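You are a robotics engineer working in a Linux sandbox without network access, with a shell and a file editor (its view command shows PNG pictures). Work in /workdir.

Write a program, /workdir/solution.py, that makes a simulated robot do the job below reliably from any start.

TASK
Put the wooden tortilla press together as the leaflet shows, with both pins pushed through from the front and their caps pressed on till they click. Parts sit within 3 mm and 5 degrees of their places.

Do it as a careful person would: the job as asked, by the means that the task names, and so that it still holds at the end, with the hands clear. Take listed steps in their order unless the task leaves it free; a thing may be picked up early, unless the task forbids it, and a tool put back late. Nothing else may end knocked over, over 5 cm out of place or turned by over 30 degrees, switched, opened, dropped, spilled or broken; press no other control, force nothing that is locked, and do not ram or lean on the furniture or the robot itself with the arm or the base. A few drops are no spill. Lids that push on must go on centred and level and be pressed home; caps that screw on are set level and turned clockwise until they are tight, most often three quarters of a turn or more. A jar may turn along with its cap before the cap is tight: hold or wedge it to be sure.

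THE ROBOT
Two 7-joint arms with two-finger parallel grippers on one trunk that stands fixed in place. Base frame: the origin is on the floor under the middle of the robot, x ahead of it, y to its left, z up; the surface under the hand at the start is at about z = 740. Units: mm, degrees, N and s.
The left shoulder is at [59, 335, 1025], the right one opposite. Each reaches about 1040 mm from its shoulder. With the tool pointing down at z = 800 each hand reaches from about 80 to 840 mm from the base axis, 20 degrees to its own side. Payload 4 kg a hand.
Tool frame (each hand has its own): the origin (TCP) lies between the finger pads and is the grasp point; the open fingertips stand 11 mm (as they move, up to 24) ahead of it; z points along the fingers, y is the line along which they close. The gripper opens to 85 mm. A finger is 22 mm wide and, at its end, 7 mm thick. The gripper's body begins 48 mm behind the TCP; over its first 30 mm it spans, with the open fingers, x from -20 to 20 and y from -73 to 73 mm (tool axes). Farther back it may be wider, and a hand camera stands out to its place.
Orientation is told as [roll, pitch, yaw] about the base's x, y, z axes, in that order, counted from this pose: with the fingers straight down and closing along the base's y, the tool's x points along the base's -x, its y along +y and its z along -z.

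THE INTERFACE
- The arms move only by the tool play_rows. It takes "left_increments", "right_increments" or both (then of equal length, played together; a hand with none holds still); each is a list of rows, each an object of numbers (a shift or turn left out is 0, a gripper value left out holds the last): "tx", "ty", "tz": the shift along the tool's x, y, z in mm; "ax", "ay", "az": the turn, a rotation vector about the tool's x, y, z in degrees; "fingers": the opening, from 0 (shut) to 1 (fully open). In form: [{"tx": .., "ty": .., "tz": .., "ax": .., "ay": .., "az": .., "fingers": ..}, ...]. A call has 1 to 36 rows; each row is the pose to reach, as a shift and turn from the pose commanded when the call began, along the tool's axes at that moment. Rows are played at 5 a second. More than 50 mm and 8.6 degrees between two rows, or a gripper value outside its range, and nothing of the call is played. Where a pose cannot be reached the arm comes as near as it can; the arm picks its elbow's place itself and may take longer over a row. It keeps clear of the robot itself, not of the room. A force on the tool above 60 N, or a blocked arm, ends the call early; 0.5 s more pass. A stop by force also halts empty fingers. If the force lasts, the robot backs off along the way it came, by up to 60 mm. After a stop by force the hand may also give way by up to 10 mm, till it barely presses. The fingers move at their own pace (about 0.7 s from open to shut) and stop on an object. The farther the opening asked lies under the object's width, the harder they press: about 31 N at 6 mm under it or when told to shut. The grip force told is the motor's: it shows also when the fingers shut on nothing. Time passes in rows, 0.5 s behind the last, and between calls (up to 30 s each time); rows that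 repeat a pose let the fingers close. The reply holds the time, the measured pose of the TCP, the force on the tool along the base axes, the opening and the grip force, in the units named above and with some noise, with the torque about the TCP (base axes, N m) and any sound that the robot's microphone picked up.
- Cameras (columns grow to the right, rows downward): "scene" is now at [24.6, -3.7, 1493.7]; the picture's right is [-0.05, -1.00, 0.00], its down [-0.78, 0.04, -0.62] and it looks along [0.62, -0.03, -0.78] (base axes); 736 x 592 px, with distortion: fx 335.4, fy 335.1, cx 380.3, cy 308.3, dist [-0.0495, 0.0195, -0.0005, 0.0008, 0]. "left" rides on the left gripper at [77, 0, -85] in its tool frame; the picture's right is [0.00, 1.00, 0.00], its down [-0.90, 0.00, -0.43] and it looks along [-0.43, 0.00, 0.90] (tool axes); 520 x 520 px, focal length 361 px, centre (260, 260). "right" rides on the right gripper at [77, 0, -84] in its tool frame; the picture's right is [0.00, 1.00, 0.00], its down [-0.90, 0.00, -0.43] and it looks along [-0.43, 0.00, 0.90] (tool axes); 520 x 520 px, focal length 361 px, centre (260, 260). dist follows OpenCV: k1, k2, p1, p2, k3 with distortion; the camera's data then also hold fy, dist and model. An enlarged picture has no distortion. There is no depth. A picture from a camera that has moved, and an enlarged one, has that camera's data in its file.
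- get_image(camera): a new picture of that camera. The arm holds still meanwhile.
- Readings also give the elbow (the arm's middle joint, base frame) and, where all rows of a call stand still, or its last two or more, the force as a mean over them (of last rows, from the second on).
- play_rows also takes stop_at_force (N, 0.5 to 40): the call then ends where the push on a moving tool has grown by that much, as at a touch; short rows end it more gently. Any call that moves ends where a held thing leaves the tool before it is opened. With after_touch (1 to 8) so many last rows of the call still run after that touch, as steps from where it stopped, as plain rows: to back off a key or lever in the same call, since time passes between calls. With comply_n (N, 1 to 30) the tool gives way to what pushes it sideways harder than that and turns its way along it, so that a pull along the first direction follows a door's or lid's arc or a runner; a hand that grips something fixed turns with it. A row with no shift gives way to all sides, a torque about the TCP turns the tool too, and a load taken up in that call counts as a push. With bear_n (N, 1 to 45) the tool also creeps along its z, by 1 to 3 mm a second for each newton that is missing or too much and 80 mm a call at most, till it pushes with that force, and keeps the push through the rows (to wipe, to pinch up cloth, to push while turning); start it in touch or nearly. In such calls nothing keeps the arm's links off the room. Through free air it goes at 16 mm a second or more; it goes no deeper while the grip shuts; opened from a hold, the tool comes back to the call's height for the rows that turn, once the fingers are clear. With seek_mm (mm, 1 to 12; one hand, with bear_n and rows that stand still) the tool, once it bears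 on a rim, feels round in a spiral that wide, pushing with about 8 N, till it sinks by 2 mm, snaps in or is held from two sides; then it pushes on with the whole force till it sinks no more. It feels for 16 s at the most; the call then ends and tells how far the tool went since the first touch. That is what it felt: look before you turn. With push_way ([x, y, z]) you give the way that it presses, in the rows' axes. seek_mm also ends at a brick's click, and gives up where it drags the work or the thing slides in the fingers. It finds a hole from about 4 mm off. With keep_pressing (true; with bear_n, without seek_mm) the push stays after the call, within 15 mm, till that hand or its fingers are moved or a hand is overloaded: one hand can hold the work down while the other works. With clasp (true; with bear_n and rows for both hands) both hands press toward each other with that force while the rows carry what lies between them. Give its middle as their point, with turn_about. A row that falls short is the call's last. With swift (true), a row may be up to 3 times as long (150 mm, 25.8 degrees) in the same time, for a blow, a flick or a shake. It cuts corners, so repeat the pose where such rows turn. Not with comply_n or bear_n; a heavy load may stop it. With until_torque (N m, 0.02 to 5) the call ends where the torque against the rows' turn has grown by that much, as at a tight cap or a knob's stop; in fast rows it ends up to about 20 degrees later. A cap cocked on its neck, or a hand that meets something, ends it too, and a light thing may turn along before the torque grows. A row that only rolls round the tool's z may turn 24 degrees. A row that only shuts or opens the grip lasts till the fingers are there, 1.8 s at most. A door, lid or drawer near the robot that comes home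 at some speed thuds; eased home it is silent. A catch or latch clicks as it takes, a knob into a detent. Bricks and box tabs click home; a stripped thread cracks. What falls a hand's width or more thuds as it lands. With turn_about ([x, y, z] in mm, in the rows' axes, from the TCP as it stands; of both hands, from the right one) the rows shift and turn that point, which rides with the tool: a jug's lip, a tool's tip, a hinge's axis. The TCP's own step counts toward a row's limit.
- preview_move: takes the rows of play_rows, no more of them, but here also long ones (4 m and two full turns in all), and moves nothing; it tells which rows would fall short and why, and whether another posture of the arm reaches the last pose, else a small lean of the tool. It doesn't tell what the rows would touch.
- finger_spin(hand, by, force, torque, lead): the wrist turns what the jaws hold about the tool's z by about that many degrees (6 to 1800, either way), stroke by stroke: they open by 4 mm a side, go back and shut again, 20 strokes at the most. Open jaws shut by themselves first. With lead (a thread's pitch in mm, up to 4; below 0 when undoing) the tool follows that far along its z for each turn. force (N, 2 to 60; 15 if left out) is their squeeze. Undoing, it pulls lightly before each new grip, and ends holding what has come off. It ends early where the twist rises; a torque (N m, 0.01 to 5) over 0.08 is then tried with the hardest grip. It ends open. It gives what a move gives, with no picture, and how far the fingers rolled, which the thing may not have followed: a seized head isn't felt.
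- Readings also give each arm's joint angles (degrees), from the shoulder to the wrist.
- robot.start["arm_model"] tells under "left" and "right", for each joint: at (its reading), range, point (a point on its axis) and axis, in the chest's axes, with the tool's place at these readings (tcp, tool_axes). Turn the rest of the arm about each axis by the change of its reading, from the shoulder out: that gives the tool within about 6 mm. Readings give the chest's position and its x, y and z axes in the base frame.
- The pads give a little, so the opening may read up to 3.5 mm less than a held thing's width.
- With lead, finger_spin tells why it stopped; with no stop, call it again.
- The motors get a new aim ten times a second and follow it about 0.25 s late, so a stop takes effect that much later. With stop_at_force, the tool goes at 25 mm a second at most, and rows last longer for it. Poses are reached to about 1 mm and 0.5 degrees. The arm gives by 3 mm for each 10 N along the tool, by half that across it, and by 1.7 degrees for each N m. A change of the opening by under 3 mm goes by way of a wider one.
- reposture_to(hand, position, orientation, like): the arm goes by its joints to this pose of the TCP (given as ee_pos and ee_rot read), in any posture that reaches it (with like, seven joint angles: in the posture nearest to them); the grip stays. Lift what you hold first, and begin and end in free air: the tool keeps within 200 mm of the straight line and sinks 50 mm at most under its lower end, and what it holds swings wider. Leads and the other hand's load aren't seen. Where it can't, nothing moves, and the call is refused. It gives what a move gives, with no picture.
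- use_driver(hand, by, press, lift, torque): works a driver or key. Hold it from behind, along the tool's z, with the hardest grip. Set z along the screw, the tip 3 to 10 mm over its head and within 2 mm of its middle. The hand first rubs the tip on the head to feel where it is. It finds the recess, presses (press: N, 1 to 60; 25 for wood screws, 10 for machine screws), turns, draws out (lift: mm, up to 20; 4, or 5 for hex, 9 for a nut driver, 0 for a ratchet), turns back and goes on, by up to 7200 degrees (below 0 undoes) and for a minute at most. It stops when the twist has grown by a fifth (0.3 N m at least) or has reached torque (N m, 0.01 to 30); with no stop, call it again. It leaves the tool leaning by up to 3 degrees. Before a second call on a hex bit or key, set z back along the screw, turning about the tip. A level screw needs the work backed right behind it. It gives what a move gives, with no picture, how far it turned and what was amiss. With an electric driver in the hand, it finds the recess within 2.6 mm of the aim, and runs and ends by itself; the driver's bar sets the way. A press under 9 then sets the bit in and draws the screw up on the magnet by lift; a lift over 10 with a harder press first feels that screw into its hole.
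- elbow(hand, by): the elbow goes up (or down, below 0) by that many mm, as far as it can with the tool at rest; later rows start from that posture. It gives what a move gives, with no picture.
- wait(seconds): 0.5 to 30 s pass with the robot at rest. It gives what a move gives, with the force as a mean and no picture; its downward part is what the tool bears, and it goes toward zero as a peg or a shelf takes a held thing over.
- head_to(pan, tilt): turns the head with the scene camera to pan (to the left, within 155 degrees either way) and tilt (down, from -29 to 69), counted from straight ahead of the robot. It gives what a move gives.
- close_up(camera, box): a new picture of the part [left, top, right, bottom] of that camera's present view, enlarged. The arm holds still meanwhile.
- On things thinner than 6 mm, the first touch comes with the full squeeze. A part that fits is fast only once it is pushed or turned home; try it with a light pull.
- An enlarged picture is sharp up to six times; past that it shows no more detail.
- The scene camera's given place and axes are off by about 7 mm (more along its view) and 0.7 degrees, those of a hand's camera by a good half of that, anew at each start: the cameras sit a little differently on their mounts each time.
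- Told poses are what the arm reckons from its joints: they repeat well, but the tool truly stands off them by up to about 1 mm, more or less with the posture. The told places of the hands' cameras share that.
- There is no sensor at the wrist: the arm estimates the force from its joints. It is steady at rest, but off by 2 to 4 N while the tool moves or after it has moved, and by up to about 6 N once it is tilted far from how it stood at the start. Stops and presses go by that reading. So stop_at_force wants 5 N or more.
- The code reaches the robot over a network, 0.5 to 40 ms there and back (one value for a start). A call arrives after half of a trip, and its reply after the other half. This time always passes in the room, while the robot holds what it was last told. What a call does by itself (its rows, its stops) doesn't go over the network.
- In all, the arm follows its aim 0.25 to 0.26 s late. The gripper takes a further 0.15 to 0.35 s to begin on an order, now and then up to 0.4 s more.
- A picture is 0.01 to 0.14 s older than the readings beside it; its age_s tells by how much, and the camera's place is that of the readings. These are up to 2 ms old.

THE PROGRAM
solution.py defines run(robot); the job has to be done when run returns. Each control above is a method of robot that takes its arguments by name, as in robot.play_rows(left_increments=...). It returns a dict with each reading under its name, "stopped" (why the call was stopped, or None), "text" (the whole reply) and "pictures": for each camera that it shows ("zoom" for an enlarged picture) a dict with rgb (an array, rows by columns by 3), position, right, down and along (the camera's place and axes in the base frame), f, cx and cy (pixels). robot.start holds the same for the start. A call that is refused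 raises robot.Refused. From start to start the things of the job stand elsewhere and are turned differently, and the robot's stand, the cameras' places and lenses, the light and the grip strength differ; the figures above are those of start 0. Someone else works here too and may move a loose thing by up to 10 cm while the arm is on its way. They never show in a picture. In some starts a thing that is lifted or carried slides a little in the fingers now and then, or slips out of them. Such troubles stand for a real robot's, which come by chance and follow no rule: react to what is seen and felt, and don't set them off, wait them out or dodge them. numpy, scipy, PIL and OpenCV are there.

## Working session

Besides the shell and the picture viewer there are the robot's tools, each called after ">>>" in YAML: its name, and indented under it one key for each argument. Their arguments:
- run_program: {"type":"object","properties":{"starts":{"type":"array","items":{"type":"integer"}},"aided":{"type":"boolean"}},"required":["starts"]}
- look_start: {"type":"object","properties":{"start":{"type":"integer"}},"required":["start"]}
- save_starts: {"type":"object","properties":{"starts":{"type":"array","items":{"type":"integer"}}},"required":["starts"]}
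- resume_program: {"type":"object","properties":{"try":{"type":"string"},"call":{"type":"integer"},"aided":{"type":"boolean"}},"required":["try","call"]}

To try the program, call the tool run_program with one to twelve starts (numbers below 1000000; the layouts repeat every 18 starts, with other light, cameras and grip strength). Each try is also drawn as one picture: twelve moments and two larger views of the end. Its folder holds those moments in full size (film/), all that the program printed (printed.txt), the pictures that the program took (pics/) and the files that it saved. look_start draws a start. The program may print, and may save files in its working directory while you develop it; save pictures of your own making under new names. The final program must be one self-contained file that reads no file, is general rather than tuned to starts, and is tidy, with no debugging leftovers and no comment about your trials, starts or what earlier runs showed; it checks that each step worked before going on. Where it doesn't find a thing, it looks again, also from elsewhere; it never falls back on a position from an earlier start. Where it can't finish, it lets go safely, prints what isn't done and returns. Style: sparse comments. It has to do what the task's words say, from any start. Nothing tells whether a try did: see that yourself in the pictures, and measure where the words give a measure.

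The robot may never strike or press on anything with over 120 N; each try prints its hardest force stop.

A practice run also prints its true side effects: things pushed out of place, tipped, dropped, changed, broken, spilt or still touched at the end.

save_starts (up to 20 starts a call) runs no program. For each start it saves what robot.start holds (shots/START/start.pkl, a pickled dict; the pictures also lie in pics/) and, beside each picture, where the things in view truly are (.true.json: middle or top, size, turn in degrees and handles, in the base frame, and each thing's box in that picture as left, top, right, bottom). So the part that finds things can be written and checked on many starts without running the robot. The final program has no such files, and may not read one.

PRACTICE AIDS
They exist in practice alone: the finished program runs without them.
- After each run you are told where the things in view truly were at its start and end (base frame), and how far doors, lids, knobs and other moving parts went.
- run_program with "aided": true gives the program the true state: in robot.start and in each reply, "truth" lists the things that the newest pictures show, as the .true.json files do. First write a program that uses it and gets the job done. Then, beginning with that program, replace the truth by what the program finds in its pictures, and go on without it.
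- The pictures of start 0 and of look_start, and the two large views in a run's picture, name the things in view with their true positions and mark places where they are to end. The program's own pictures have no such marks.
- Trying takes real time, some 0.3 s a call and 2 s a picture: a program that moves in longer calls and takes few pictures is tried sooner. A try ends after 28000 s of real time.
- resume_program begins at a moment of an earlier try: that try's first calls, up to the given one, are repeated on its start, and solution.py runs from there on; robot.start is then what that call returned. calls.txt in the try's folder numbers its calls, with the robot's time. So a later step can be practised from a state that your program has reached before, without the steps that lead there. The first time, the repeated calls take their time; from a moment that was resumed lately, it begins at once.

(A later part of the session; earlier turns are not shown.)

```bash
cd /workdir; ls; ls dev; wc -l dev/*.py solution.py; ls runs
```

```text
dev
pics
runs
shots
solution.py
start0
a_geo.py
b_parts.py
build.py
c_search.py
c_vis.py
col.py
d_kin.py
e_hand.py
f_bench.py
fake.py
g_plan.py
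gset.py
h_job.py
lib.py
lib0.py
meas1.py
meas2.py
meas3.py
old
sh.py
sl.sh
st.py
t_kin.py
t_plan.py
t_search.py
t_survey.py
tools.py
x_bot.py
x_collect.py
x_exp.py
x_extra.py
x_log.py
xb.sh
   186 dev/a_geo.py
   131 dev/b_parts.py
    15 dev/build.py
   111 dev/c_search.py
   170 dev/c_vis.py
    33 dev/col.py
   103 dev/d_kin.py
   176 dev/e_hand.py
   306 dev/f_bench.py
    15 dev/fake.py
   297 dev/g_plan.py
    32 dev/gset.py
   548 dev/h_job.py
    19 dev/lib.py
    57 dev/lib0.py
    25 dev/meas1.py
    63 dev/meas2.py
    28 dev/meas3.py
    11 dev/sh.py
    22 dev/st.py
    22 dev/t_kin.py
    26 dev/t_plan.py
    32 dev/t_search.py
    20 dev/t_survey.py
    18 dev/tools.py
    54 dev/x_bot.py
    20 dev/x_collect.py
    21 dev/x_exp.py
    22 dev/x_extra.py
    82 dev/x_log.py
  2110 solution.py
  4775 total
002_start0
003_start3
004_start3
005_start3
006_start3
007_start21
008_start21
009_start21
010_start0
010_start1
010_start10
010_start11
010_start2
010_start3
010_start4
010_start5
010_start6
010_start7
010_start8
010_start9
011_start12
011_start13
011_start14
011_start15
011_start16
011_start17
012_start0
013_start0
013_start1
014_start1
014_start10
014_start11
014_start13
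014_start2
014_start3
014_start4
014_start5
014_start6
014_start7
014_start8
014_start9
```

```bash
cd /workdir/dev; cat h_job.py
```

```text
# ---------------------------------------------------------------- the job

PRESS_ERRORS = ARM_ERROR, SCENE_ERROR


def moved(kind, pose, before):
    """Whether a thing is so far from where it was that plans made round it are void."""
    pose = nearest_alike(kind, pose, before)
    return np.linalg.norm(carry(pose, kind.shape.corners) - carry(before, kind.shape.corners), axis=1).max() > 9


class Fitting:
    """The moves that bring a held part from over its seat into it; offsets are in the base's axes."""

    def __init__(self, job, hand, seat, goal):
        self.job, self.hand, self.seat, self.goal = job, hand, seat, goal
        self.hover = np.array(seat.way[seat.hover], float)

    def aim(self, offset):
        return self.job.base.pose @ shift(*offset) @ self.goal @ inv(self.hand.load.local)

    def offset(self):
        return misfit(self.seat, inv(self.job.base.pose) @ self.hand.load.pose)[0]

    def go(self, *offsets, pace=2.5, touch=None):
        hand = self.hand
        inside = np.linalg.norm(offsets[-1]) < np.linalg.norm(self.hover) - 5
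        hand.escape = [self.aim(offset) for offset in self.seat.way[0 if inside else self.seat.hover:]]
        hand.escape.append(aloft(hand, hand.escape[-1], hand.width, hand.burden()))
        stopped = hand.move(*map(self.aim, offsets), pace=pace, touch=touch)
        LOG.note('   go', np.array(offsets[-1], float), 'at', self.offset(), 'F', hand.force @ self.job.base.pose[:3, :3], stopped)  #DEV
        return stopped

    def approach(self):
        if self.go(*self.seat.way[self.seat.hover:][::-1], pace=5, touch=12):
            raise Trouble(f"something is in the way of the {self.seat.name}")

    def line_up(self):
        """Hovers before the seat till a look shows the part well in line."""
        for _ in range(3):
            self.job.gauge(self.hand)
            error = np.linalg.norm(self.offset() - self.hover)
            self.go(self.hover)
            if error < 3:
                break

    def sink(self):
        """Lowers a block or post into its mortise."""
        self.approach()
        for dx, dy in ((0, 0), (0, 0), (2, 0), (-2, 0), (0, 2), (0, -2)):
            self.line_up()
            self.go((dx, dy, 25), (dx, dy, -2), touch=11)
            if 1.5 < self.offset()[2] < 18:
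                self.go((0, 0, -2), pace=2, touch=14)
            if self.offset()[2] < 9:
                return
            self.go(self.hover, pace=6)
        raise Trouble(f"the {self.seat.name} would not go into its mortise")

    def lay(self):
        """Lowers the lid or the lever between its cheeks and brings its bore in line with theirs."""
        self.approach()
        for dy in (0, 0, 1, -1):
            self.line_up()
            x, _, top = self.hover
            sweep = [(x, dy + side, top - drop) for side, drop in ((0, 0), (0, 8.5), (1.4, 9), (-1.4, 9.5), (0, 10))]
            self.go(*sweep, (x, 0, 2.5), touch=12)
            self.job.gauge(self.hand)
            if abs(self.offset()[2] - 2.5) < 3:
                self.go((0, 0, 2), (0, 0, -1), pace=2, touch=9)
                return
            self.hand.move(shift(0, 0, self.hover[2]) @ self.hand.pose, pace=6)
        raise Trouble(f"the {self.seat.name} would not go between its cheeks")

    def pin(self):
        """Pushes a pin through the bores, looking after each stage: a blocked pin only slides the press."""
        self.approach()
        self.line_up()
        for stage in (-84, -64, -22, 0.7):
            for dx, dz in ((0, 0), (0, 2), (0, -2), (2, 0), (-2, 0), (0, 4), (0, -4)):
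                start = self.offset()[1]
                self.go((dx, start, dz), (dx, stage, dz), touch=14)
                self.job.gauge(self.hand)
                if self.offset()[1] > stage - 2.5:
                    break
                self.go(self.offset() - 9 * Y)
            else:
                raise Trouble(f"the {self.seat.name} would not go through")

    def cap(self, backing):
        """Presses a cap on till it clicks, while the other hand backs the pin's head."""
        job, other, link = self.job, self.job.bench.other(self.hand), self.hand.link
        behind, *way = (job.base.pose @ T for T in backing)
        other.escape = way
        if other.move(*way[1::-1], pace=5, touch=12):
            raise Trouble("something is in the way behind the pin")
        other.move(behind, pace=2, touch=10)
        self.approach()
        for dx, dz in ((0, 0), (0, 0), (0, 2), (0, -2), (2, 0), (-2, 0)):
            self.line_up()
            clicks, pushed = link.clicks, 0
            self.go((dx, 16, dz), (dx, 0, dz), touch=16)
            while link.clicks == clicks and pushed < 14:
                pushed += 3.5
                self.hand.move(shift(*(-3.5 * job.base.pose[:3, 1])) @ self.hand.pose, pace=1.5)
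                LOG.note('   push', pushed, 'at', self.offset(), 'F', self.hand.force @ job.base.pose[:3, :3])  #DEV
            self.hand.move(shift(*(pushed * job.base.pose[:3, 1])) @ self.hand.pose, pace=3)
            if link.clicks > clicks:
                return
            self.go(self.hover)
        raise Trouble(f"the {self.seat.name} did not click")


class Job:
    def __init__(self, robot):
        self.bench = Bench(robot)
        self.base, self.hands = self.bench.base, self.bench.hands
        self.filled, self.setbacks = {}, Counter()
        self.ready, self.begun, self.tried = False, None, None

    # ------------------------------------------------------------ getting about

    def travel(self, hand, posture, tool=None):
        if np.abs(posture - hand.joints).max() > 2:
            *stops, _ = route(self.bench, hand, posture)
            for stop in stops:
                hand.swing(stop)
            hand.swing(posture, tool)

    def enter(self, hand, leg):
        self.travel(hand, leg.postures[-1], leg.poses[-1])

    def park(self, *hands):
        for hand in hands:
            if np.linalg.norm(hand.pose[:3, 3] - hand.arm.tool_at(PARK)[:3, 3]) > 40:
                self.travel(hand, np.r_[PARK[:6], np.clip(hand.joints[6], -140, 140)])

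    def leave(self, hand):
        """Takes the hand's way out into free air."""
        poses, hand.escape = hand.escape, []
        if poses:
            hand.move(*poses, pace=22)

    def let_go(self, hand, parent=None):
        width = hand.grip.width + 8
        if hand.load:
            hand.load.put(hand.load.pose, parent)
        hand.open_to(width)
        back = hand.pose @ shift(0, 0, -70)
        hand.escape = [back, aloft(hand, back, width)]
        hand.move(hand.pose @ shift(0, 0, -22), pace=7)
        self.leave(hand)

    def peer(self, point, distance):
        """Brings the handier camera over a point; gives its hand, or None if neither gets there."""
        options = [(*vantage, hand) for hand in self.hands for vantage in vantages(self.bench, hand, point, distance)]
        if not options:
            return None
        _, posture, tool, hand = min(options, key=lambda option: option[0])
        self.park(self.bench.other(hand))
        self.travel(hand, posture, tool)
        return hand

    # ------------------------------------------------------------ getting ready

    def calibrate(self, hand):
        """Measures the mount of a hand's camera from unlike views of the base."""
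        bench, views, tools = self.bench, [], []
        self.park(bench.other(hand))
        for distance in (320, 200, 320, 200):
            def price(vantage):
                cost, posture, tool = vantage
                novelty = min((apart(tool, T)[1] for T in tools), default=0)
                return cost + np.abs(posture - hand.joints).max() / 120 - min(novelty, 90) / 35

            options = vantages(bench, hand, self.base.pose[:3, 3], distance)
            if not options:
                raise Trouble(f"the {hand.name} camera can't be brought over the base")
            _, posture, tool = min(options, key=price)
            self.travel(hand, posture, tool)
            views.append(bench.look(hand.camera))
            tools.append(tool)
            if len(views) == 1 and not bench.seek(self.base, views, self.base.middle, 140):
                raise Trouble(f"the {hand.name} camera did not see the base")
        fit = bench.measure(views, {self.base: (12, 12, 0.5, 0.1, 0.1, 3)}, {self.base: levelled(BASE, self.base.pose)},
                            14, [ARM_ERROR] * 4, hand.camera)
        LOG.note('calibrated', hand.name, fit.x[-6:], fit.doubt[-6:], fit.x[6:-6].reshape(-1, 6).std(0))  #DEV
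        if (fit.hits < 0.5 * fit.count).any():
            LOG.fit(bench, fit, 'rejected')  #DEV
            raise Trouble(f"the {hand.name} camera's views of the base disagree")
        bench.adopt(fit)
        hand.camera.mount = fit.mount

    def calibrate_scene(self):
        bench, true = self.bench, self.base.pose
        view = bench.look(bench.scene, cube(true[:3, 3], 130))
        if not bench.seek(self.base, [view], self.base.middle, 60):
            raise Trouble("the scene camera did not see the base")
        seen = self.base.pose
        self.base.put(true)
        if apart(seen, true)[0] > 45:
            raise Trouble("the base was moved while the cameras were measured")
        bench.scene.mount = inv(view.told) @ true @ inv(seen) @ view.told @ bench.scene.mount
        fit = bench.measure([view], {self.base: np.zeros(6)}, reach=3, camera=bench.scene)
        bench.scene.mount = fit.mount
        LOG.note('calibrated scene', step_between(SAME, fit.mount), fit.doubt[-6:], fit.quality)  #DEV

    def prepare(self):
        bench = self.bench
        bench.calibrated = False
        self.park(*self.hands)
        bench.survey([self.base, bench.leaflet])
        if self.base.local is None:
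            raise Trouble("the base was not found")
        for hand in self.hands:
            self.calibrate(hand)
        self.park(*self.hands)
        self.calibrate_scene()
        bench.calibrated = True
        bench.survey([thing for thing in bench.things if thing is not self.base and not thing.kind.round])
        bench.stock_rest()
        self.choose_front()
        self.ready = True

    def choose_front(self):
        """The base is alike at both ends: its front is the side towards the robot, or else the handier side."""
        true = self.base.pose
        facing = true[:2, 1] @ unit(true[:2, 3])
        if abs(facing) < 0.3:
            facing = -true[1, 1]
        self.base.put(true @ turn(Z, 180 * (facing < 0)))

    # ------------------------------------------------------------ finding and taking parts

    def find(self, thing):
        """Looks for a lost thing: round where it was, all over the table, and then from the hands."""
        bench = self.bench
        self.park(*self.hands)
        spots = [self.base.pose[:3, 3] + (110, 0, 0), *box((400, 700), (-350, 0, 350), (TABLE,))]
        if thing.last_seen is not None:
            spots.insert(0, np.r_[carry(thing.last_seen, thing.kind.shape.middle)[:2], TABLE + 20])
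            reach = 110 + thing.kind.shape.radius
            if bench.seek(thing, [bench.look(bench.scene, cube(spots[0], reach))], spots[0], reach):
                return
        if bench.seek(thing, bench.tiles(), (600, 30, TABLE), 650):
            return
        for spot in spots:
            hand = self.peer(spot, 330)
            if hand and bench.seek(thing, [bench.look(hand.camera)], spot, 260):
                return
        thing.lose()
        raise Trouble(f"a {thing.kind.name} was not found")

    def examine(self, thing, hand):
        view = self.bench.look(hand.camera, cube(thing.middle, thing.kind.shape.radius + 16))
        if not self.bench.confirm(thing, [view]):
            thing.lose()

    def source(self, thing):
        """The site where a loose thing is taken."""
        pose, seat = inv(self.base.pose) @ thing.pose, self.bench.seat_under(thing.kind, thing.pose)
        if seat:
            way = (np.array(seat.way) - misfit(seat, pose)[0] * (np.abs(seat.way[0]) > 20)) @ self.base.pose[:3, :3].T
        else:
            way = [Z * (90 if clearance(thing.kind.shape, pose, BASE.shape, SAME) < 10 else 35)]
        return Site(self.bench, thing, thing.pose, way, taken=True)

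    def come_over(self, plan):
        """Brings the hand over the thing and looks; gives the stance there, or None if the plan no longer holds."""
        bench, (_, thing, hand, grip, stance, *_) = self.bench, plan
        self.tried = hand, grip.lead
        self.park(bench.other(hand))
        hand.open_to(grip.width + 16)
        self.enter(hand, stance.empty)
        planned = {other: other.pose for other in bench.known()}
        bench.review(bench.look(bench.scene))
        if thing.parent is self.base:
            self.sight(hand)
        elif thing.local is not None and apart(thing.pose, planned[thing])[0] < 60:
            self.examine(thing, hand)
        if any(other.local is None or moved(other.kind, other.pose, pose) for other, pose in planned.items()):
            LOG.note('things changed')  #DEV
            return None
        change = nearest_alike(thing.kind, thing.pose, planned[thing]) @ inv(planned[thing])
        empty, laden = (leg._replace(poses=[change @ T for T in leg.poses]) for leg in (stance.empty, stance.laden))
        return stance._replace(tool=change @ stance.tool, empty=empty, laden=laden)

    def reach_down(self, hand, stance):
        hand.escape = stance.empty.poses
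        hand.move(hand.escape[0], pace=20)
        if hand.move(stance.tool, pace=5, touch=12):
            raise Trouble("the fingers met something on their way down")

    def cradled(self, thing):
        rest = self.bench.rest
        return thing.kind is CAP and rest.local is not None and any(
            np.linalg.norm(thing.pose[:3, 3] - (rest.pose @ cradle)[:3, 3]) < 12 for cradle in CRADLES[CAP])

    def uncradle(self, cap):
        """A cradle lets the fingers reach only the top half of a cap, so the cap is slid out of it first."""
        site = Site(self.bench, cap, cap.pose, [5 * Z], taken=True, level=True)
        plan = best_plan(cap, itertools.product(self.hands, SHALLOW_GRIPS), site, site, self.setbacks)
        if plan is None:
            raise Trouble("no hand reaches the cap")
        hand, stance = plan.hand, self.come_over(plan)
        if stance:
            self.reach_down(hand, stance)
            hand.seize(cap, plan.grip)
            hand.escape, tool, ahead = stance.laden.poses, hand.pose, 25 * cap.pose[:3, 0] * (1, 1, 0)
            hand.move(shift(0, 0, 1.5) @ tool, shift(*ahead + 1.5 * Z) @ tool, shift(*ahead) @ tool, pace=4)
            self.let_go(hand)

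    def put_down(self, hand, stance):
        self.enter(hand, stance.laden)
        hand.escape = stance.laden.poses
        hand.move(shift(0, 0, 25) @ stance.tool, pace=15)
        hand.move(shift(0, 0, -1) @ stance.tool, pace=3, touch=8)
        hand.load.tumbled = False
        self.let_go(hand)

    def draw_nearer(self):
        """Drags the press by a part that is pinned to it; tells whether that could be tried."""
        bench, start, offset = self.bench, self.base.pose, handier_shift(self.bench)
        part, pin = ("lever", "lever pin") if "lever" in self.filled else ("lid", "hinge pin")
        if pin not in self.filled or offset is None:
            return False
        handle, sites = self.filled[part], []
        for pose in (shift(*offset) @ start, start):
            self.base.put(pose)
            sites.insert(0, Site(bench, handle, handle.pose, [Z], taken=True, level=True))
        plan = best_plan(handle, itertools.product(self.hands, handle.kind.grips), *sites, self.setbacks)
        LOG.note('DRAW', offset, plan and (plan.hand.name, plan.cost))  #DEV
        if plan and (stance := self.come_over(plan)):
            hand = plan.hand
            self.reach_down(hand, stance)
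            hand.shut_on(handle, plan.grip)
            before = hand.pose
            try:
                hand.move(shift(*offset) @ before, pace=5, touch=30)
            finally:
                self.base.put(shift(*(hand.pose - before)[:2, 3]) @ self.base.pose)
                self.let_go(hand)
            self.sight(hand)
        return plan is not None

    # ------------------------------------------------------------ fitting parts

    def sight(self, hand):
        """Views of the press from a hand and from the head, by which the base's pose is brought up to date."""
        bench, base = self.bench, self.base
        views = [bench.look(hand.camera), bench.look(bench.scene, carry(base.pose, box((-150, 150), (-90, 90), (-30, 70))))]
        fit = bench.measure(views, {base: NUDGED}, jitters=PRESS_ERRORS)
        if fit.share[0] > 0.5:
            base.put(fit.poses[base])
            LOG.sight(bench, fit)  #DEV
        elif not bench.seek(base, [bench.look(bench.scene)], base.middle, 140, views):
            LOG.fit(bench, fit, 'rejected')  #DEV
            raise Trouble("the base is not where it was")
        return views

    def gauge(self, hand):
        """Measures where the base stands and how the load lies in the fingers."""
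        thing, views = hand.load, self.sight(hand)

        def measure(spread, guess):
            return self.bench.measure(views, {self.base: NUDGED, thing: spread}, {thing: guess}, 5, PRESS_ERRORS)

        def clearness(fit):
            return fit.hits[0, 1] / max(fit.count[0, 1], 12)

        fit = firm = measure(HELD, hand.hold)
        strained = np.abs(firm.x[6:12] / HELD).max() > 2.6
        if strained or clearness(firm) < 0.7:
            rival = measure(SLID, firm.poses[thing])
            fit = rival if strained or rival.share[1] > firm.share[1] + 0.1 else firm
            LOG.note('   slid?', firm.x[6:12], clearness(firm), firm.share[1], rival.x[6:12], clearness(rival), rival.share[1], fit is rival)  #DEV
        if clearness(fit) < 0.55:
            down = unit(hand.pose[2, :3] * (-1, 0, -1))
            rival = max((measure(SLID, shift(*(slide * down)) @ about((0, 0, 12), turn(Y, swing)) @ hand.hold)
                         for slide in (0, 6, 12, 18) for swing in (0, 7, -7, 16, -16, 28, -28)), key=lambda fit: fit.share[1])
            fit = rival if clearness(rival) > 0.72 and rival.share[1] > fit.share[1] + 0.15 else fit
            LOG.note('   slid far?', step_between(hand.hold, rival.poses[thing]), clearness(rival), rival.share[1], fit is rival)  #DEV
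        if clearness(fit) < 0.45:
            LOG.fit(self.bench, fit, 'rejected')  #DEV
            raise Trouble(f"the {thing.kind.name} could not be made out in the fingers")
        self.bench.adopt(fit)
        if fit is not firm:
            hand.hold = thing.local

    def install(self, hand, seat, stance):
        """Carries the load to its seat, fits it, lets go and checks how it sits."""
        thing, other = hand.load, self.bench.other(hand)
        for _ in range(3):
            planned = self.base.pose
            self.enter(hand, stance.laden)
            self.gauge(hand)
            if not moved(BASE, self.base.pose, planned):
                break
            stance = seat_site(self.bench, thing, seat).stance(hand, hand.grip)
            if stance is None:
                raise Trouble(f"the {seat.name} can no longer be reached with this grip")
        else:
            raise Trouble("the base keeps moving")
        fitting = Fitting(self, hand, seat, inv(planned) @ stance.tool @ inv(hand.grip.pose))
        if seat.kind is CAP:
            other.open_to(0)
            self.enter(other, stance.backing.empty)
            fitting.cap([inv(planned) @ T for T in (stance.backing.tool, *stance.backing.empty.poses)])
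            self.filled[seat.name] = thing
        else:
            {LID: fitting.lay, LEVER: fitting.lay, PIN: fitting.pin}.get(seat.kind, fitting.sink)()
        thing.tumbled = True
        try:
            self.let_go(hand, self.base if seat.kind is CAP else None)
        finally:
            self.leave(other)
        if seat.kind is not CAP and not self.verify(hand, thing, seat):
            raise Trouble(f"the {seat.name} does not sit right")

    def verify(self, hand, thing, seat):
        """Measures a part in its seat, and counts the seat as filled if it sits right."""
        guess = inv(self.base.pose) @ thing.pose
        thing.put(thing.pose, self.base)
        try:
            views = self.sight(hand)
            guesses = [guess, nearest_alike(seat.kind, seat.pose, guess)]
            guesses += [guess @ shift(-out) for out in (5, 10, 15) if seat.kind is PIN]
            fit = max((self.bench.measure(views, {self.base: NUDGED, thing: IN_SEAT}, {thing: guess}, 5, PRESS_ERRORS)
                       for guess in guesses), key=lambda fit: fit.share[1])
            self.bench.adopt(fit)
            LOG.note('VERIFY', seat.name, *misfit(seat, thing.local), fit.share[1], fit.count[:, 1].sum())  #DEV
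            if sits(seat, thing.local) and (fit.share[1] > 0.45 or fit.count[:, 1].sum() < 15):
                self.filled[seat.name] = thing
        finally:
            if seat.name not in self.filled:
                thing.put(thing.pose)
        return seat.name in self.filled

    def advance(self, seat):
        """Takes one step towards filling the seat."""
        bench = self.bench
        parts = [thing for thing in bench.things if thing.kind is seat.kind and thing.parent is None]
        for thing in parts:
            if thing.local is None:
                self.find(thing)
        parts = [thing for thing in parts if thing is self.begun] or parts
        if all(map(self.cradled, parts)):
            self.begun = min(parts, key=lambda cap: abs(cap.middle[1]))
            return self.uncradle(self.begun)
        plans = [plan_transfer(bench, thing, self.source(thing), seat_site(bench, thing, seat), self.setbacks)
                 for thing in parts if not self.cradled(thing)]
        plan = min(filter(None, plans), key=lambda plan: plan.cost, default=None)
        if (plan is None or (plan.onward or plan).target.cost > 7) and self.draw_nearer():
            return
        if plan is None:
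            self.begun = None
            for thing in parts:
                if hand := self.peer(thing.middle, 260):
                    self.examine(thing, hand)
            raise Trouble(f"there is no way to bring the {seat.name} to its seat")
        LOG.note('PLAN', seat.name, plan.hand.name, plan.cost, 'tilts', tilt(plan.source.tool), tilt(plan.target.tool), 'grip', plan.grip.pose[:3, 3], plan.grip.pose[:3, 0], 'via' * bool(plan.onward))  #DEV
        self.carry_out(plan, seat)

    def carry_out(self, plan, seat):
        thing, hand = plan.thing, plan.hand
        self.begun, stance = thing, self.come_over(plan)
        if stance is None:
            return
        if seat.kind is not CAP and self.bench.seat_under(seat.kind, thing.pose) is seat:
            if self.setbacks[seat.name] < 3 and self.verify(hand, thing, seat):
                return
        self.reach_down(hand, stance)
        hand.seize(thing, plan.grip)
        hand.escape = stance.laden.poses
        self.leave(hand)
        if plan.onward:
            self.put_down(hand, plan.target)
        else:
            self.install(hand, seat, plan.target)

    # ------------------------------------------------------------ setbacks

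    def unload(self, hand):
        """Puts what the hand holds down on a free part of the table."""
        thing = hand.load
        grip = Grip(inv(thing.local), hand.grip.width)
        self.park(self.bench.other(hand))
        for pose in spare_poses(self.bench, thing):
            if stance := Site(self.bench, thing, pose).stance(hand, grip):
                self.put_down(hand, stance)
                thing.tumbled = True
                return
        raise Trouble(f"there is no room to put the {thing.kind.name} down")

    def lower_load(self, hand):
        """Sets the load down on whatever is under it."""
        hand.load.tumbled = True
        hand.move(shift(0, 0, TABLE - 2 - hand.load.corners[:, 2].min()) @ hand.pose, pace=4, touch=8)
        self.let_go(hand)

    def clear(self, last_resort):
        """Gets the hands clear and empty."""
        for hand in sorted(self.hands, key=lambda hand: hand.load is None):
            self.leave(hand)
            if hand.load and last_resort:
                self.lower_load(hand)
            if lowest(hand.pose, hand.width, hand.burden()) < CRUISE - 15:
                hand.move(aloft(hand, hand.pose, hand.width, hand.burden()), pace=20)
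        for hand in self.hands:
            if hand.load:
                self.unload(hand)
        self.park(*self.hands[::-1 if last_resort else 1])

    def recover(self):
        for attempt in range(5):
            try:
                self.clear(last_resort=attempt > 2)
                if self.ready:
                    self.bench.review(self.bench.look(self.bench.scene))
                return
            except Trouble as trouble:
                print(f"Setback while clearing: {trouble}.")
                LOG.note('TROUBLE in recovery', trouble)  #DEV

    def run(self):
        steps = Counter()
        while seat := next((seat for seat in SEATS if seat.name not in self.filled), None):
            steps[seat.name] += 1
            if steps[seat.name] > 16 or self.setbacks[seat.name] > 8:
                break
            try:
                if not self.ready:
                    self.prepare()
                self.advance(seat)
            except Trouble as trouble:
                print(f"Setback with the {seat.name}: {trouble}.")
                LOG.note('TROUBLE', trouble)  #DEV
                self.setbacks.update([self.tried, seat.name])
                self.recover()
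        self.recover()
        missing = [seat.name for seat in SEATS if seat.name not in self.filled]
        print("Not done: " + ", ".join(missing) + "." if missing else "The press is assembled.")


def run(robot):
    Job(robot).run()
```

```bash
cd /workdir/dev; cat a_geo.py b_parts.py e_hand.py
```

```text
"""Assembles the wooden tortilla press: blocks, posts, lid, pin, cap, lever, pin, cap."""
import functools
import itertools
import re
from collections import Counter, namedtuple

import cv2
import numpy as np
from scipy.spatial import ConvexHull
from scipy.spatial.distance import cdist
from scipy.spatial.transform import Rotation

HANDS = ("left", "right")
X, Y, Z = np.eye(3)


# ---------------------------------------------------------------- rigid motions

def shift(x=0.0, y=0.0, z=0.0):
    T = np.eye(4)
    T[:3, 3] = x, y, z
    return T


def turn(axis, degrees=1.0):
    T = np.eye(4)
    T[:3, :3] = cv2.Rodrigues(np.radians(np.multiply(axis, degrees)))[0]
    return T


def nudge(v):
    return shift(*v[:3]) @ turn(v[3:])


def about(point, motion):
    return shift(*point) @ motion @ shift(*-np.asarray(point))


def inv(T):
    out = np.eye(4)
    out[:3, :3] = T[:3, :3].T
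    out[:3, 3] = -T[:3, :3].T @ T[:3, 3]
    return out


def carry(T, points):
    return np.asarray(points, float) @ T[:3, :3].T + T[:3, 3]


def step_between(A, B):
    """Shift (mm) and rotation vector (degrees) from A to B, in A's axes."""
    D = inv(A) @ B
    return np.r_[D[:3, 3], np.degrees(Rotation.from_matrix(D[:3, :3]).as_rotvec())]


def apart(A, B):
    v = step_between(A, B)
    return np.linalg.norm(v[:3]), np.linalg.norm(v[3:])


def tween(poses, mm, degrees=6.0):
    """Poses on straight lines from the first of these through the others, without the first."""
    out = []
    for A, B in itertools.pairwise(poses):
        v = step_between(A, B)
        count = int(max(np.linalg.norm(v[:3]) / mm, np.linalg.norm(v[3:]) / degrees)) + 1
        out += [A @ nudge(v * (i + 1) / count) for i in range(count)]
    return out


def heading(v):
    return np.degrees(np.arctan2(v[1], v[0]))


def unit(v):
    return v / np.maximum(np.linalg.norm(v, axis=-1, keepdims=True), 1e-12)


DOWN = turn(Y, 180)


# ---------------------------------------------------------------- shapes

class Solid:
    """A convex body with its faces and edges."""

    def __init__(self, points):
        self.points = np.asarray(points, float)
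        hull = ConvexHull(self.points)
        self.planes = hull.equations[np.unique(hull.equations.round(4), axis=0, return_index=True)[1]]
        ends, normals = [], []
        for a, (corners, around) in enumerate(zip(hull.simplices, hull.neighbors)):
            for k, b in enumerate(around):
                na, nb = hull.equations[a, :3], hull.equations[b, :3]
                if a < b and na @ nb < 0.9999:
                    ends.append(self.points[np.delete(corners, k)])
                    normals.append((na, nb))
        self.ends, self.normals = np.array(ends), np.array(normals)
        self.sharp = (self.normals[:, 0] * self.normals[:, 1]).sum(1) < 0.5
        self.middle = (self.points.min(0) + self.points.max(0)) / 2
        self.radius = np.linalg.norm(self.points - self.middle, axis=1).max()

    def gap(self, points):
        return (points @ self.planes[:, :3].T + self.planes[:, 3]).max(-1)

    def hides(self, points, eye, margin):
        start = points @ self.planes[:, :3].T + self.planes[:, 3] - margin
        rate = (eye - points) @ self.planes[:, :3].T
        t = -start / np.where(np.abs(rate) < 1e-9, 1e-9, rate)
        enter = np.where(rate < 0, t, 0).max(1)
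        leave = np.where(rate >= 0, t, 1).min(1)
        return np.maximum(enter, 0) < leave


def along(ends, spacing):
    """Evenly spread points on segments, and the segment of each."""
    span = ends[:, 1] - ends[:, 0]
    count = np.maximum(1, np.round(np.linalg.norm(span, axis=1) / spacing)).astype(int)
    which = np.repeat(np.arange(len(ends)), count)
    t = (np.arange(len(which)) - np.repeat(np.cumsum(count) - count, count) + 0.5) / count[which]
    return ends[which, 0] + span[which] * t[:, None], which


class Shape:
    """A union of convex bodies; rims are outlines of holes, each with its face's normal."""

    def __init__(self, solids, rims=()):
        self.solids = [s if isinstance(s, Solid) else Solid(s) for s in solids]
        self.corners = np.vstack([s.points for s in self.solids])
        ends = [s.ends for s in self.solids]
        normals = [s.normals for s in self.solids]
        sharp = [s.sharp for s in self.solids]
        for loop, normal in rims:
            ends.append(np.stack([loop, np.roll(loop, 1, 0)], 1))
            normals.append(np.tile(normal, (len(loop), 2, 1)))
            sharp.append(np.ones(len(loop), bool))
        self.ends, self.normals, self.sharp = np.vstack(ends), np.vstack(normals), np.hstack(sharp)
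        self.low, self.high = self.corners.min(0), self.corners.max(0)
        self.middle = (self.low + self.high) / 2
        self.radius = np.linalg.norm(self.corners - self.middle, axis=1).max()
        wire = np.vstack([self.corners, along(np.vstack([s.ends for s in self.solids]), 4.0)[0]])
        self.wire = wire[np.unique((wire / 2.5).round(), axis=0, return_index=True)[1]]

    def gap(self, points):
        return np.min([s.gap(points) for s in self.solids], 0)


def clearance(a, A, b, B, enough=15.0):
    """The gap between two shapes at these poses, as far as it is under `enough`."""
    D = inv(B) @ A
    if np.linalg.norm(carry(D, a.middle) - b.middle) > a.radius + b.radius + enough:
        return enough
    for one, other, T in ((a, b, D), (b, a, inv(D))):
        points = carry(T, one.wire)
        points = points[((points > other.low - enough) & (points < other.high + enough)).all(1)]
        if len(points):
            enough = min(enough, other.gap(points).min())
    return enough


def box(x, y, z):
    return np.array(list(itertools.product(x, y, z)), float)


def circle(radius, start=0, stop=360, count=24):
    a = np.radians(np.linspace(start, stop, count, endpoint=stop - start < 360))
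    return radius * np.c_[np.cos(a), np.sin(a)]


def slab(profile, *sides):
    """An (x, z) profile at each of these y."""
    return np.array([(x, y, z) for x, z in profile for y in sides], float)


def lathe(profile):
    """An (x, radius) profile spun about x."""
    return np.array([(x, y, z) for x, r in profile for y, z in circle(r)], float)


def rod(radius, *heights):
    return np.array([(x, y, z) for x, y in circle(radius, count=12) for z in heights])


def bore(half, radius):
    return [(slab(circle(radius), side * half), side * Y) for side in (-1, 1)]



# ---------------------------------------------------------------- the robot's own shape

def fingertip(width):
    return 11 + 13 * np.sqrt(1 - (min(width, 85) / 85.5) ** 2)


@functools.cache
def gripper(width):
    """Pads, their links and the palm in the tool's axes, at an opening in whole mm."""
    tip, w = fingertip(width), width / 2
    pad = box((-11, 11), (w, w + 7), (tip - 38, tip))
    back = np.vstack([box((-8, 8), (w + 6, w + 8), (tip - 17,)), box((-8, 8), (w + 6, w + 20), (tip - 44,))])
    inner = np.vstack([box((-20, 20), (w + 1, w + 15), (tip - 39,)), box((-20, 20), (7, 20), (-77,))])
    outer = np.vstack([box((-14, 14), (w + 8, w + 31), (tip - 45,)), box((-14, 14), (30, 68 + w / 8), (-58, -90))])
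    fingers = [part * (1, side, 1) for part in (pad, back, inner, outer) for side in (-1, 1)]
    return Shape(fingers + [np.vstack([box((-12, 12), (-20, 20), (-48,)), box((-20, 20), (-20, 20), (-55, -78))])])


def hand_balls(width):
    """Balls (x, y, z, radius) that roughly fill the hand."""
    w = width / 2
    paired = [(0, w + 4, fingertip(width) - 10, 13), (0, w + 12, -18, 23), (0, 46 + w / 4, -58, 32), (58, 24, -155, 33)]
    single = [(0, 0, -80, 42), (0, 0, -120, 44), (76, 0, -97, 28), (-44, 0, -95, 28)]
    wrist = [(0, 0, z, 50) for z in range(-160, -320, -50)]
    return np.array(paired + [(x, -y, z, r) for x, y, z, r in paired] + single + wrist, float)


WRIST = Shape([rod(39, -62, -142), rod(47, -142, -310), box((40, 97), (-16, 16), (-116, -78)),
               box((0, 86), (-47, 47), (-172, -138)), box((-58, -38), (-15, 15), (-118, -72))])
UPPER_ARM, FOREARM = Shape([rod(58, -55, 475)]), Shape([rod(52, -50, 364)])
TRUNK = Shape([box((-100, 140), (-420, 420), (800, 895)), box((-100, 110), (-90, 90), (895, 1560))])


# ---------------------------------------------------------------- the things of the job, in mm

TABLE = 740.0
MORTISE_X, MORTISE_Y = 114.3, 30.0
SAME = np.eye(4)


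class Grip:
    """The tool's pose in a part's axes; `lead` is the first of the grips that come at the part the same way."""

    def __init__(self, pose, width, cost=0.0, lead=None):
        self.pose, self.width, self.cost, self.lead = pose, width, cost, lead or self


def grips(axis, width, spots, angles=range(0, 360, 15)):
    """Grips that close along an axis of a part, from many angles, at each (point, depth, cost) spot."""
    out = []
    for angle, side in itertools.product(angles, (0, 180)):
        way, lead = turn(axis, angle) @ turn(Z, heading(axis) - 90) @ DOWN @ turn(Z, side), None
        for point, depth, cost in spots:
            out.append(Grip(shift(*point) @ way @ shift(0, 0, depth - fingertip(width)), width, cost, lead))
            lead = out[-1].lead
    return out


class Kind:
    """A sort of thing: how it looks, can lie and can be held; `key` marks the end to watch while it is fitted."""

    def __init__(self, name, shape, paints, alike=(), lyings=(SAME,), grips=(), key=None, marks=()):
        self.name, self.shape, self.lyings, self.grips, self.key = name, shape, lyings, grips, key
        self.pieces = list(zip(shape.solids, paints.split())) + list(marks)
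        self.alike = [SAME, *alike]
        self.round = len(alike) > 1


def upright(name, foot, holds):
    body = slab([*circle(14.8, 0, 180, 13), (-14.8, 2 - foot), (14.8, 2 - foot)], -8.8, 8.8)
    shape = Shape([np.vstack([body, box((-13, 13), (-7, 7), (-foot,))])], bore(8.8, 5.75))
    return Kind(name, shape, "dark", [turn(Z, 180)], [SAME, turn(Y, 90), turn(X, 90)], holds,
                box((-15, 15), (-9, 9), (2 - foot,)))


def round_spots(*xs):
    return [((x, 0, 0), depth, cost + 0.1 * i) for i, x in enumerate(xs) for depth, cost in ((8, 0), (5.5, 0.1), (3, 0.6))]


# Bored parts have their origin in the bore, which runs along y; pins and caps point along x.
MORTISES = [(box((-15.25, 15.25), (-9.25, 9.25), (0,))[[0, 1, 3, 2]] + centre, Z)
            for centre in box((-MORTISE_X, MORTISE_X), (-MORTISE_Y, MORTISE_Y), (0,))]
BASE = Kind("base", Shape([box((-145, 145), (-80, 80), (-30, 0))], MORTISES), "wood", [turn(Z, 180)])
BLOCK = upright("hinge block", 34.3,
                grips(Y, 18, [((0, 0, 0), 9, 0), ((0, 0, 0), 5.5, 0.1), ((0, 0, 0), 2, 0.4), ((0, 0, -12), 5, 0.4)])
                + grips(X, 30, [((0, 0, 0), 9.5, 0.9), ((0, 0, -14), 6, 0.5), ((0, 0, -14), -1.5, 0.9)]))
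POST = upright("lever post", 88.3,
               grips(Y, 18, [((0, 0, -8), 11, 0), ((0, 0, -8), 6, 0.1), ((0, 0, -16), 2, 0.4)])
               + grips(X, 30, [((0, 0, -10), 11, 0.3), ((0, 0, -16), 5, 0.4), ((0, 0, -16), -1.5, 0.8)]))
LID = Kind("lid", Shape([box((40, 212), (-80, 80), (-12, 12)),
                         slab([*circle(12, 90, 270, 13), (40, -12), (40, 12)], -20, 20),
                         slab([(50, 12), (65, 40.5), (185, 40.5), (200, 12)], -16, 16)], bore(20, 5.5)),
           "wood wood dark", key=box((0,), (-20, 20), (12,)),
           grips=grips(Y, 32, [((120, 0, 28), 13, 0), ((120, 0, 28), 8, 0.1), ((120, 0, 30), 6, 0.5)], range(-60, 61, 10)))
LEVER = Kind("lever", Shape([slab([*circle(13, 90, 270, 13), (183, -13), (183, 13)], -19.9, 19.9),
                             lathe([(183, 9.7), (250, 12.5), (266, 11.5), (272, 7)])], bore(19.9, 5.5)),
             "wood wood", [turn(X, 180)], [SAME, turn(X, 90)],
             grips(Y, 40, [((110, 0, 0), 10, 0), ((110, 0, 0), 6, 0.1), ((110, 0, 0), 3, 0.5)]),
             box((0,), (-20, 20), (-13, 13)))
ROLLS = [turn(X, angle) for angle in range(15, 360, 15)]
PIN = Kind("pin", Shape([lathe([(-22, 9), (-20, 11), (-2, 11), (0, 9)]), lathe([(0, 5), (89, 5), (92, 3)])]),
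           "pale pale", ROLLS, [turn(Y, 3.8), turn(Y, -90)],
           grips(Y, 22, round_spots(-14, -16.5, -19), range(-75, 76, 15)), lathe([(89, 5)])[::4])
CAP = Kind("cap", Shape([lathe([(0, 11), (18, 11), (21, 7.8)])], [(lathe([(0, 6.5)]), -X)]),
           "red", ROLLS, [SAME, turn(Y, 90), turn(Y, -90)],
           grips(Y, 22, round_spots(13.5, 16), range(-75, 76, 15)), lathe([(-13, 5.5)])[::4])
SHALLOW_GRIPS = grips(Y, 22, [((11, 0, 0), 0.2, 0)], [0])
CRADLES = {PIN: [shift(-35, 85, 21), shift(-35, 30, 21)], CAP: [shift(-10.5, -30.5, 21), shift(-10.5, -85.5, 21)]}
REST = Kind("pin rest", Shape([box((-62.5, 62.5), (-110, 110), (0, 10))]), "pale",
            marks=[(Solid(carry(T, CAP.shape.corners)), "red") for T in CRADLES[CAP]])
LEAFLET = Kind("leaflet", Shape([slab([(-96.5, 0), (0, 265), (96.5, 0)], -210, 210)]), "any", [turn(Z, 180)])

# Where the parts go, in the leaflet's order and the base's axes: the front is -y. `way` leads out of the seat,
# and the part is gauged at the point of it that has the number `hover`.
Seat = namedtuple("Seat", "name kind pose way hover")
HINGE, PIVOT = shift(-MORTISE_X, 0, 12.2), shift(MORTISE_X, 0, 66.2)
CAP_DEPTH = 78.5


def pinning(name, joint):
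    pin = joint @ shift(0, -39, 0) @ turn(Z, 90)
    return [Seat(name + " pin", PIN, pin, ((0, -102, 0), (0, -104, 25)), 0),
            Seat(name + " cap", CAP, pin @ shift(CAP_DEPTH), ((0, 22, 0), (0, 26, 25)), 0)]


SEATS = [*(Seat(f"{side} {kind.name}", kind, shift(0, y, 0) @ joint, ((0, 0, 31),), 0)
           for kind, joint in ((BLOCK, HINGE), (POST, PIVOT)) for side, y in (("back", MORTISE_Y), ("front", -MORTISE_Y))),
         Seat("lid", LID, HINGE, ((-7, 0, 2), (-7, 0, 33), (-12, 0, 86)), 1), *pinning("hinge", HINGE),
         Seat("lever", LEVER, PIVOT @ turn(Z, 180), ((0, 0, 34),), 0), *pinning("lever", PIVOT)]


# ---------------------------------------------------------------- moving and looking

SCATTER = np.array([0.7, 0.7, 0.7, 0.15, 0.15, 0.15])


class Trouble(Exception):
    """A step did not work out; it can be tried again."""


class Refusal(Trouble):
    """The robot would not make a move."""


class Link:
    """The robot's controls and its latest readings."""

    def __init__(self, robot):
        self.robot, self.readings, self.clicks = robot, robot.start, 0

    def call(self, control, **arguments):
        try:
            reply = getattr(self.robot, control)(**arguments)
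        except self.robot.Refused as refusal:
            raise Refusal(f"{control} was refused: {refusal}") from None
        if "left_ee_pos" in reply:
            self.readings = reply
        self.clicks += bool(re.search(r"heard:.*(snap|click)", reply["text"]))
        return reply


class Camera:
    """One of the cameras, with what has been measured of its mount and its colours."""

    def __init__(self, link, name, hand=None):
        self.link, self.name, self.hand = link, name, hand
        self.mount = np.eye(4)
        self.first = View(link.robot.start["pictures"][name], self)
        self.white = table_colour(self.first)
        self.seat = self.first.told if hand is None else inv(hand.pose) @ self.first.told

    @property
    def pose(self):
        return (SAME if self.hand is None else self.hand.pose) @ self.seat @ self.mount

    def shoot(self, points=None):
        """A picture, enlarged to show just these points if that gains much."""
        size = self.first.size
        if points is not None:
            pixels = np.clip(self.first.project(points, self.pose), 0, size)
            share = max(((np.ptp(pixels, axis=0) + 16) / size).max(), 0.17)
            if share < 0.7:
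                corner = np.clip((pixels.min(0) + pixels.max(0) - share * size) / 2, 0, size - share * size)
                frame = [int(value) for value in (*corner, *(corner + share * size))]
                return View(self.link.call("close_up", camera=self.name, box=frame)["pictures"]["zoom"], self)
        return View(self.link.call("get_image", camera=self.name)["pictures"][self.name], self)


class Hand:
    """One arm with its gripper and camera."""

    def __init__(self, link, name, side):
        self.link, self.name = link, name
        chest = shift(*link.readings["chest position"])
        self.arm = Arm(link.readings["arm_model"][name], chest, side)
        self.camera = Camera(link, name, self)
        self.load, self.grip, self.hold = None, None, None
        self.escape, self.aim = [], self.pose

    @property
    def pose(self):
        T = shift(*self.link.readings[self.name + "_ee_pos"])
        T[:3, :3] = Rotation.from_euler("xyz", self.link.readings[self.name + "_ee_rot"], degrees=True).as_matrix()
        return T @ DOWN

    @property
    def joints(self):
        return np.array(self.link.readings[self.name + "_joint angles"], float)

    @property
    def width(self):
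        return float(np.clip(self.link.readings[self.name + "_width"], 0, 85))

    @property
    def force(self):
        return np.array(self.link.readings[self.name + "_ft_force"], float)

    def bodies(self):
        """The gripper, then the rest of the arm."""
        points = self.arm.forward(self.joints[None])[1][0]
        out = [(gripper(round(self.width)), self.pose), (WRIST, self.pose)]
        for shape, start, end in ((UPPER_ARM, points[1], points[3]), (FOREARM, points[3], points[5])):
            way = unit(end - start)
            out.append((shape, shift(*start) @ turn(unit(np.cross(Z, way)), np.degrees(np.arccos(way[2])))))
        return out

    def balls(self, postures, width=None, load=None):
        """Centres (per posture) and radii of balls that fill the arm and a (shape, pose) load."""
        T, points, _ = self.arm.forward(postures)
        local = hand_balls(self.width if width is None else width)
        if load:
            wire = load[0].wire[np.unique((load[0].wire / 14).round(), axis=0, return_index=True)[1]]
            local = np.vstack([local, np.c_[carry(load[1], wire), np.full(len(wire), 3)]])
        t = np.linspace(0.2, 1, 5)[:, None]
        links = [points[:, [i]] * (1 - t) + points[:, [j]] * t for i, j in ((5, 3), (3, 1))]
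        centres = np.concatenate([local[:, :3] @ T[:, :3, :3].transpose(0, 2, 1) + T[:, None, :3, 3], *links], 1)
        return centres, np.r_[local[:, 3], np.full(10, 58)]

    def burden(self):
        return self.load and (self.load.kind.shape, self.load.local)

    def command(self, control, **arguments):
        """Runs a control and notices if the load is lost meanwhile."""
        reply = self.link.call(control, **arguments)
        if self.load and ("left the tool" in (reply["stopped"] or "") or self.width < self.grip.width - 5):
            thing, self.load = self.load, None
            thing.lose()
            raise Trouble(f"the {thing.kind.name} slipped out of the fingers")
        return reply

    def move(self, *goals, pace=30.0, touch=None):
        """Goes straight through the tool poses, `pace` mm a row; tells whether it was stopped by a touch."""
        poses = tween([self.pose, *goals], pace)
        poses.append(poses[-1])
        for i in range(0, len(poses), 36):
            # Rows count from the last aim; only a miss beyond the arm's usual scatter is made up for.
            start = self.pose @ nudge(np.clip(step_between(self.pose, self.aim), -SCATTER, SCATTER))
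            rows = [dict(zip(("tx", "ty", "tz", "ax", "ay", "az"), map(float, step_between(start, T))))
                    for T in poses[i:i + 36]]
            reply = self.command("play_rows", **{self.name + "_increments": rows},
                                 **({"stop_at_force": touch} if touch else {}))
            self.aim = self.pose if reply["stopped"] else poses[i:i + 36][-1]
            if reply["stopped"] and touch:
                return True
            if reply["stopped"] or "out of reach" in reply["text"]:
                raise Trouble(f"the {self.name} hand did not get there: {reply['stopped'] or 'out of reach'}")
        return False

    def swing(self, posture, tool=None):
        """Goes to a posture by its joints; a swing that is refused is halved, and a short one is done in rows."""
        goal = self.arm.tool_at(posture) if tool is None else tool
        angles = Rotation.from_matrix((goal @ DOWN)[:3, :3]).as_euler("xyz", degrees=True)
        try:
            reply = self.command("reposture_to", hand=self.name, position=goal[:3, 3].tolist(),
                                 orientation=angles.tolist(), like=posture.tolist())
        except Refusal:
            LOG.note('   refused swing', self.name, self.joints, posture)  #DEV
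            path = np.linspace(self.joints, posture, 9)
            if np.abs(posture - self.joints).max() > 50:
                self.swing(path[4])
                self.swing(posture, goal)
            else:
                self.move(*self.arm.forward(path[1:-1])[0], goal)
            return
        self.aim = goal
        if reply["stopped"]:
            raise Trouble(f"the {self.name} arm was stopped: {reply['stopped']}")

    def open_to(self, width):
        if self.load or abs(self.width - width) > 3:
            self.link.call("play_rows", **{self.name + "_increments": [{"fingers": min(width / 85, 1.0)}] * 2})
        self.load = None

    def shut_on(self, thing, grip):
        self.link.call("play_rows", **{self.name + "_increments": [{"fingers": 0.0}] * 3})
        if abs(self.width - grip.width) > 3.5:
            self.open_to(max(self.width, grip.width) + 14)
            raise Trouble(f"the fingers missed the {thing.kind.name}")
        self.grip = grip

    def seize(self, thing, grip):
        """Grips a thing; `hold` is how it lies in the fingers as long as it has not slid."""
        self.shut_on(thing, grip)
        thing.parent, thing.local = self, inv(grip.pose)
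        self.load, self.hold = thing, thing.local
```

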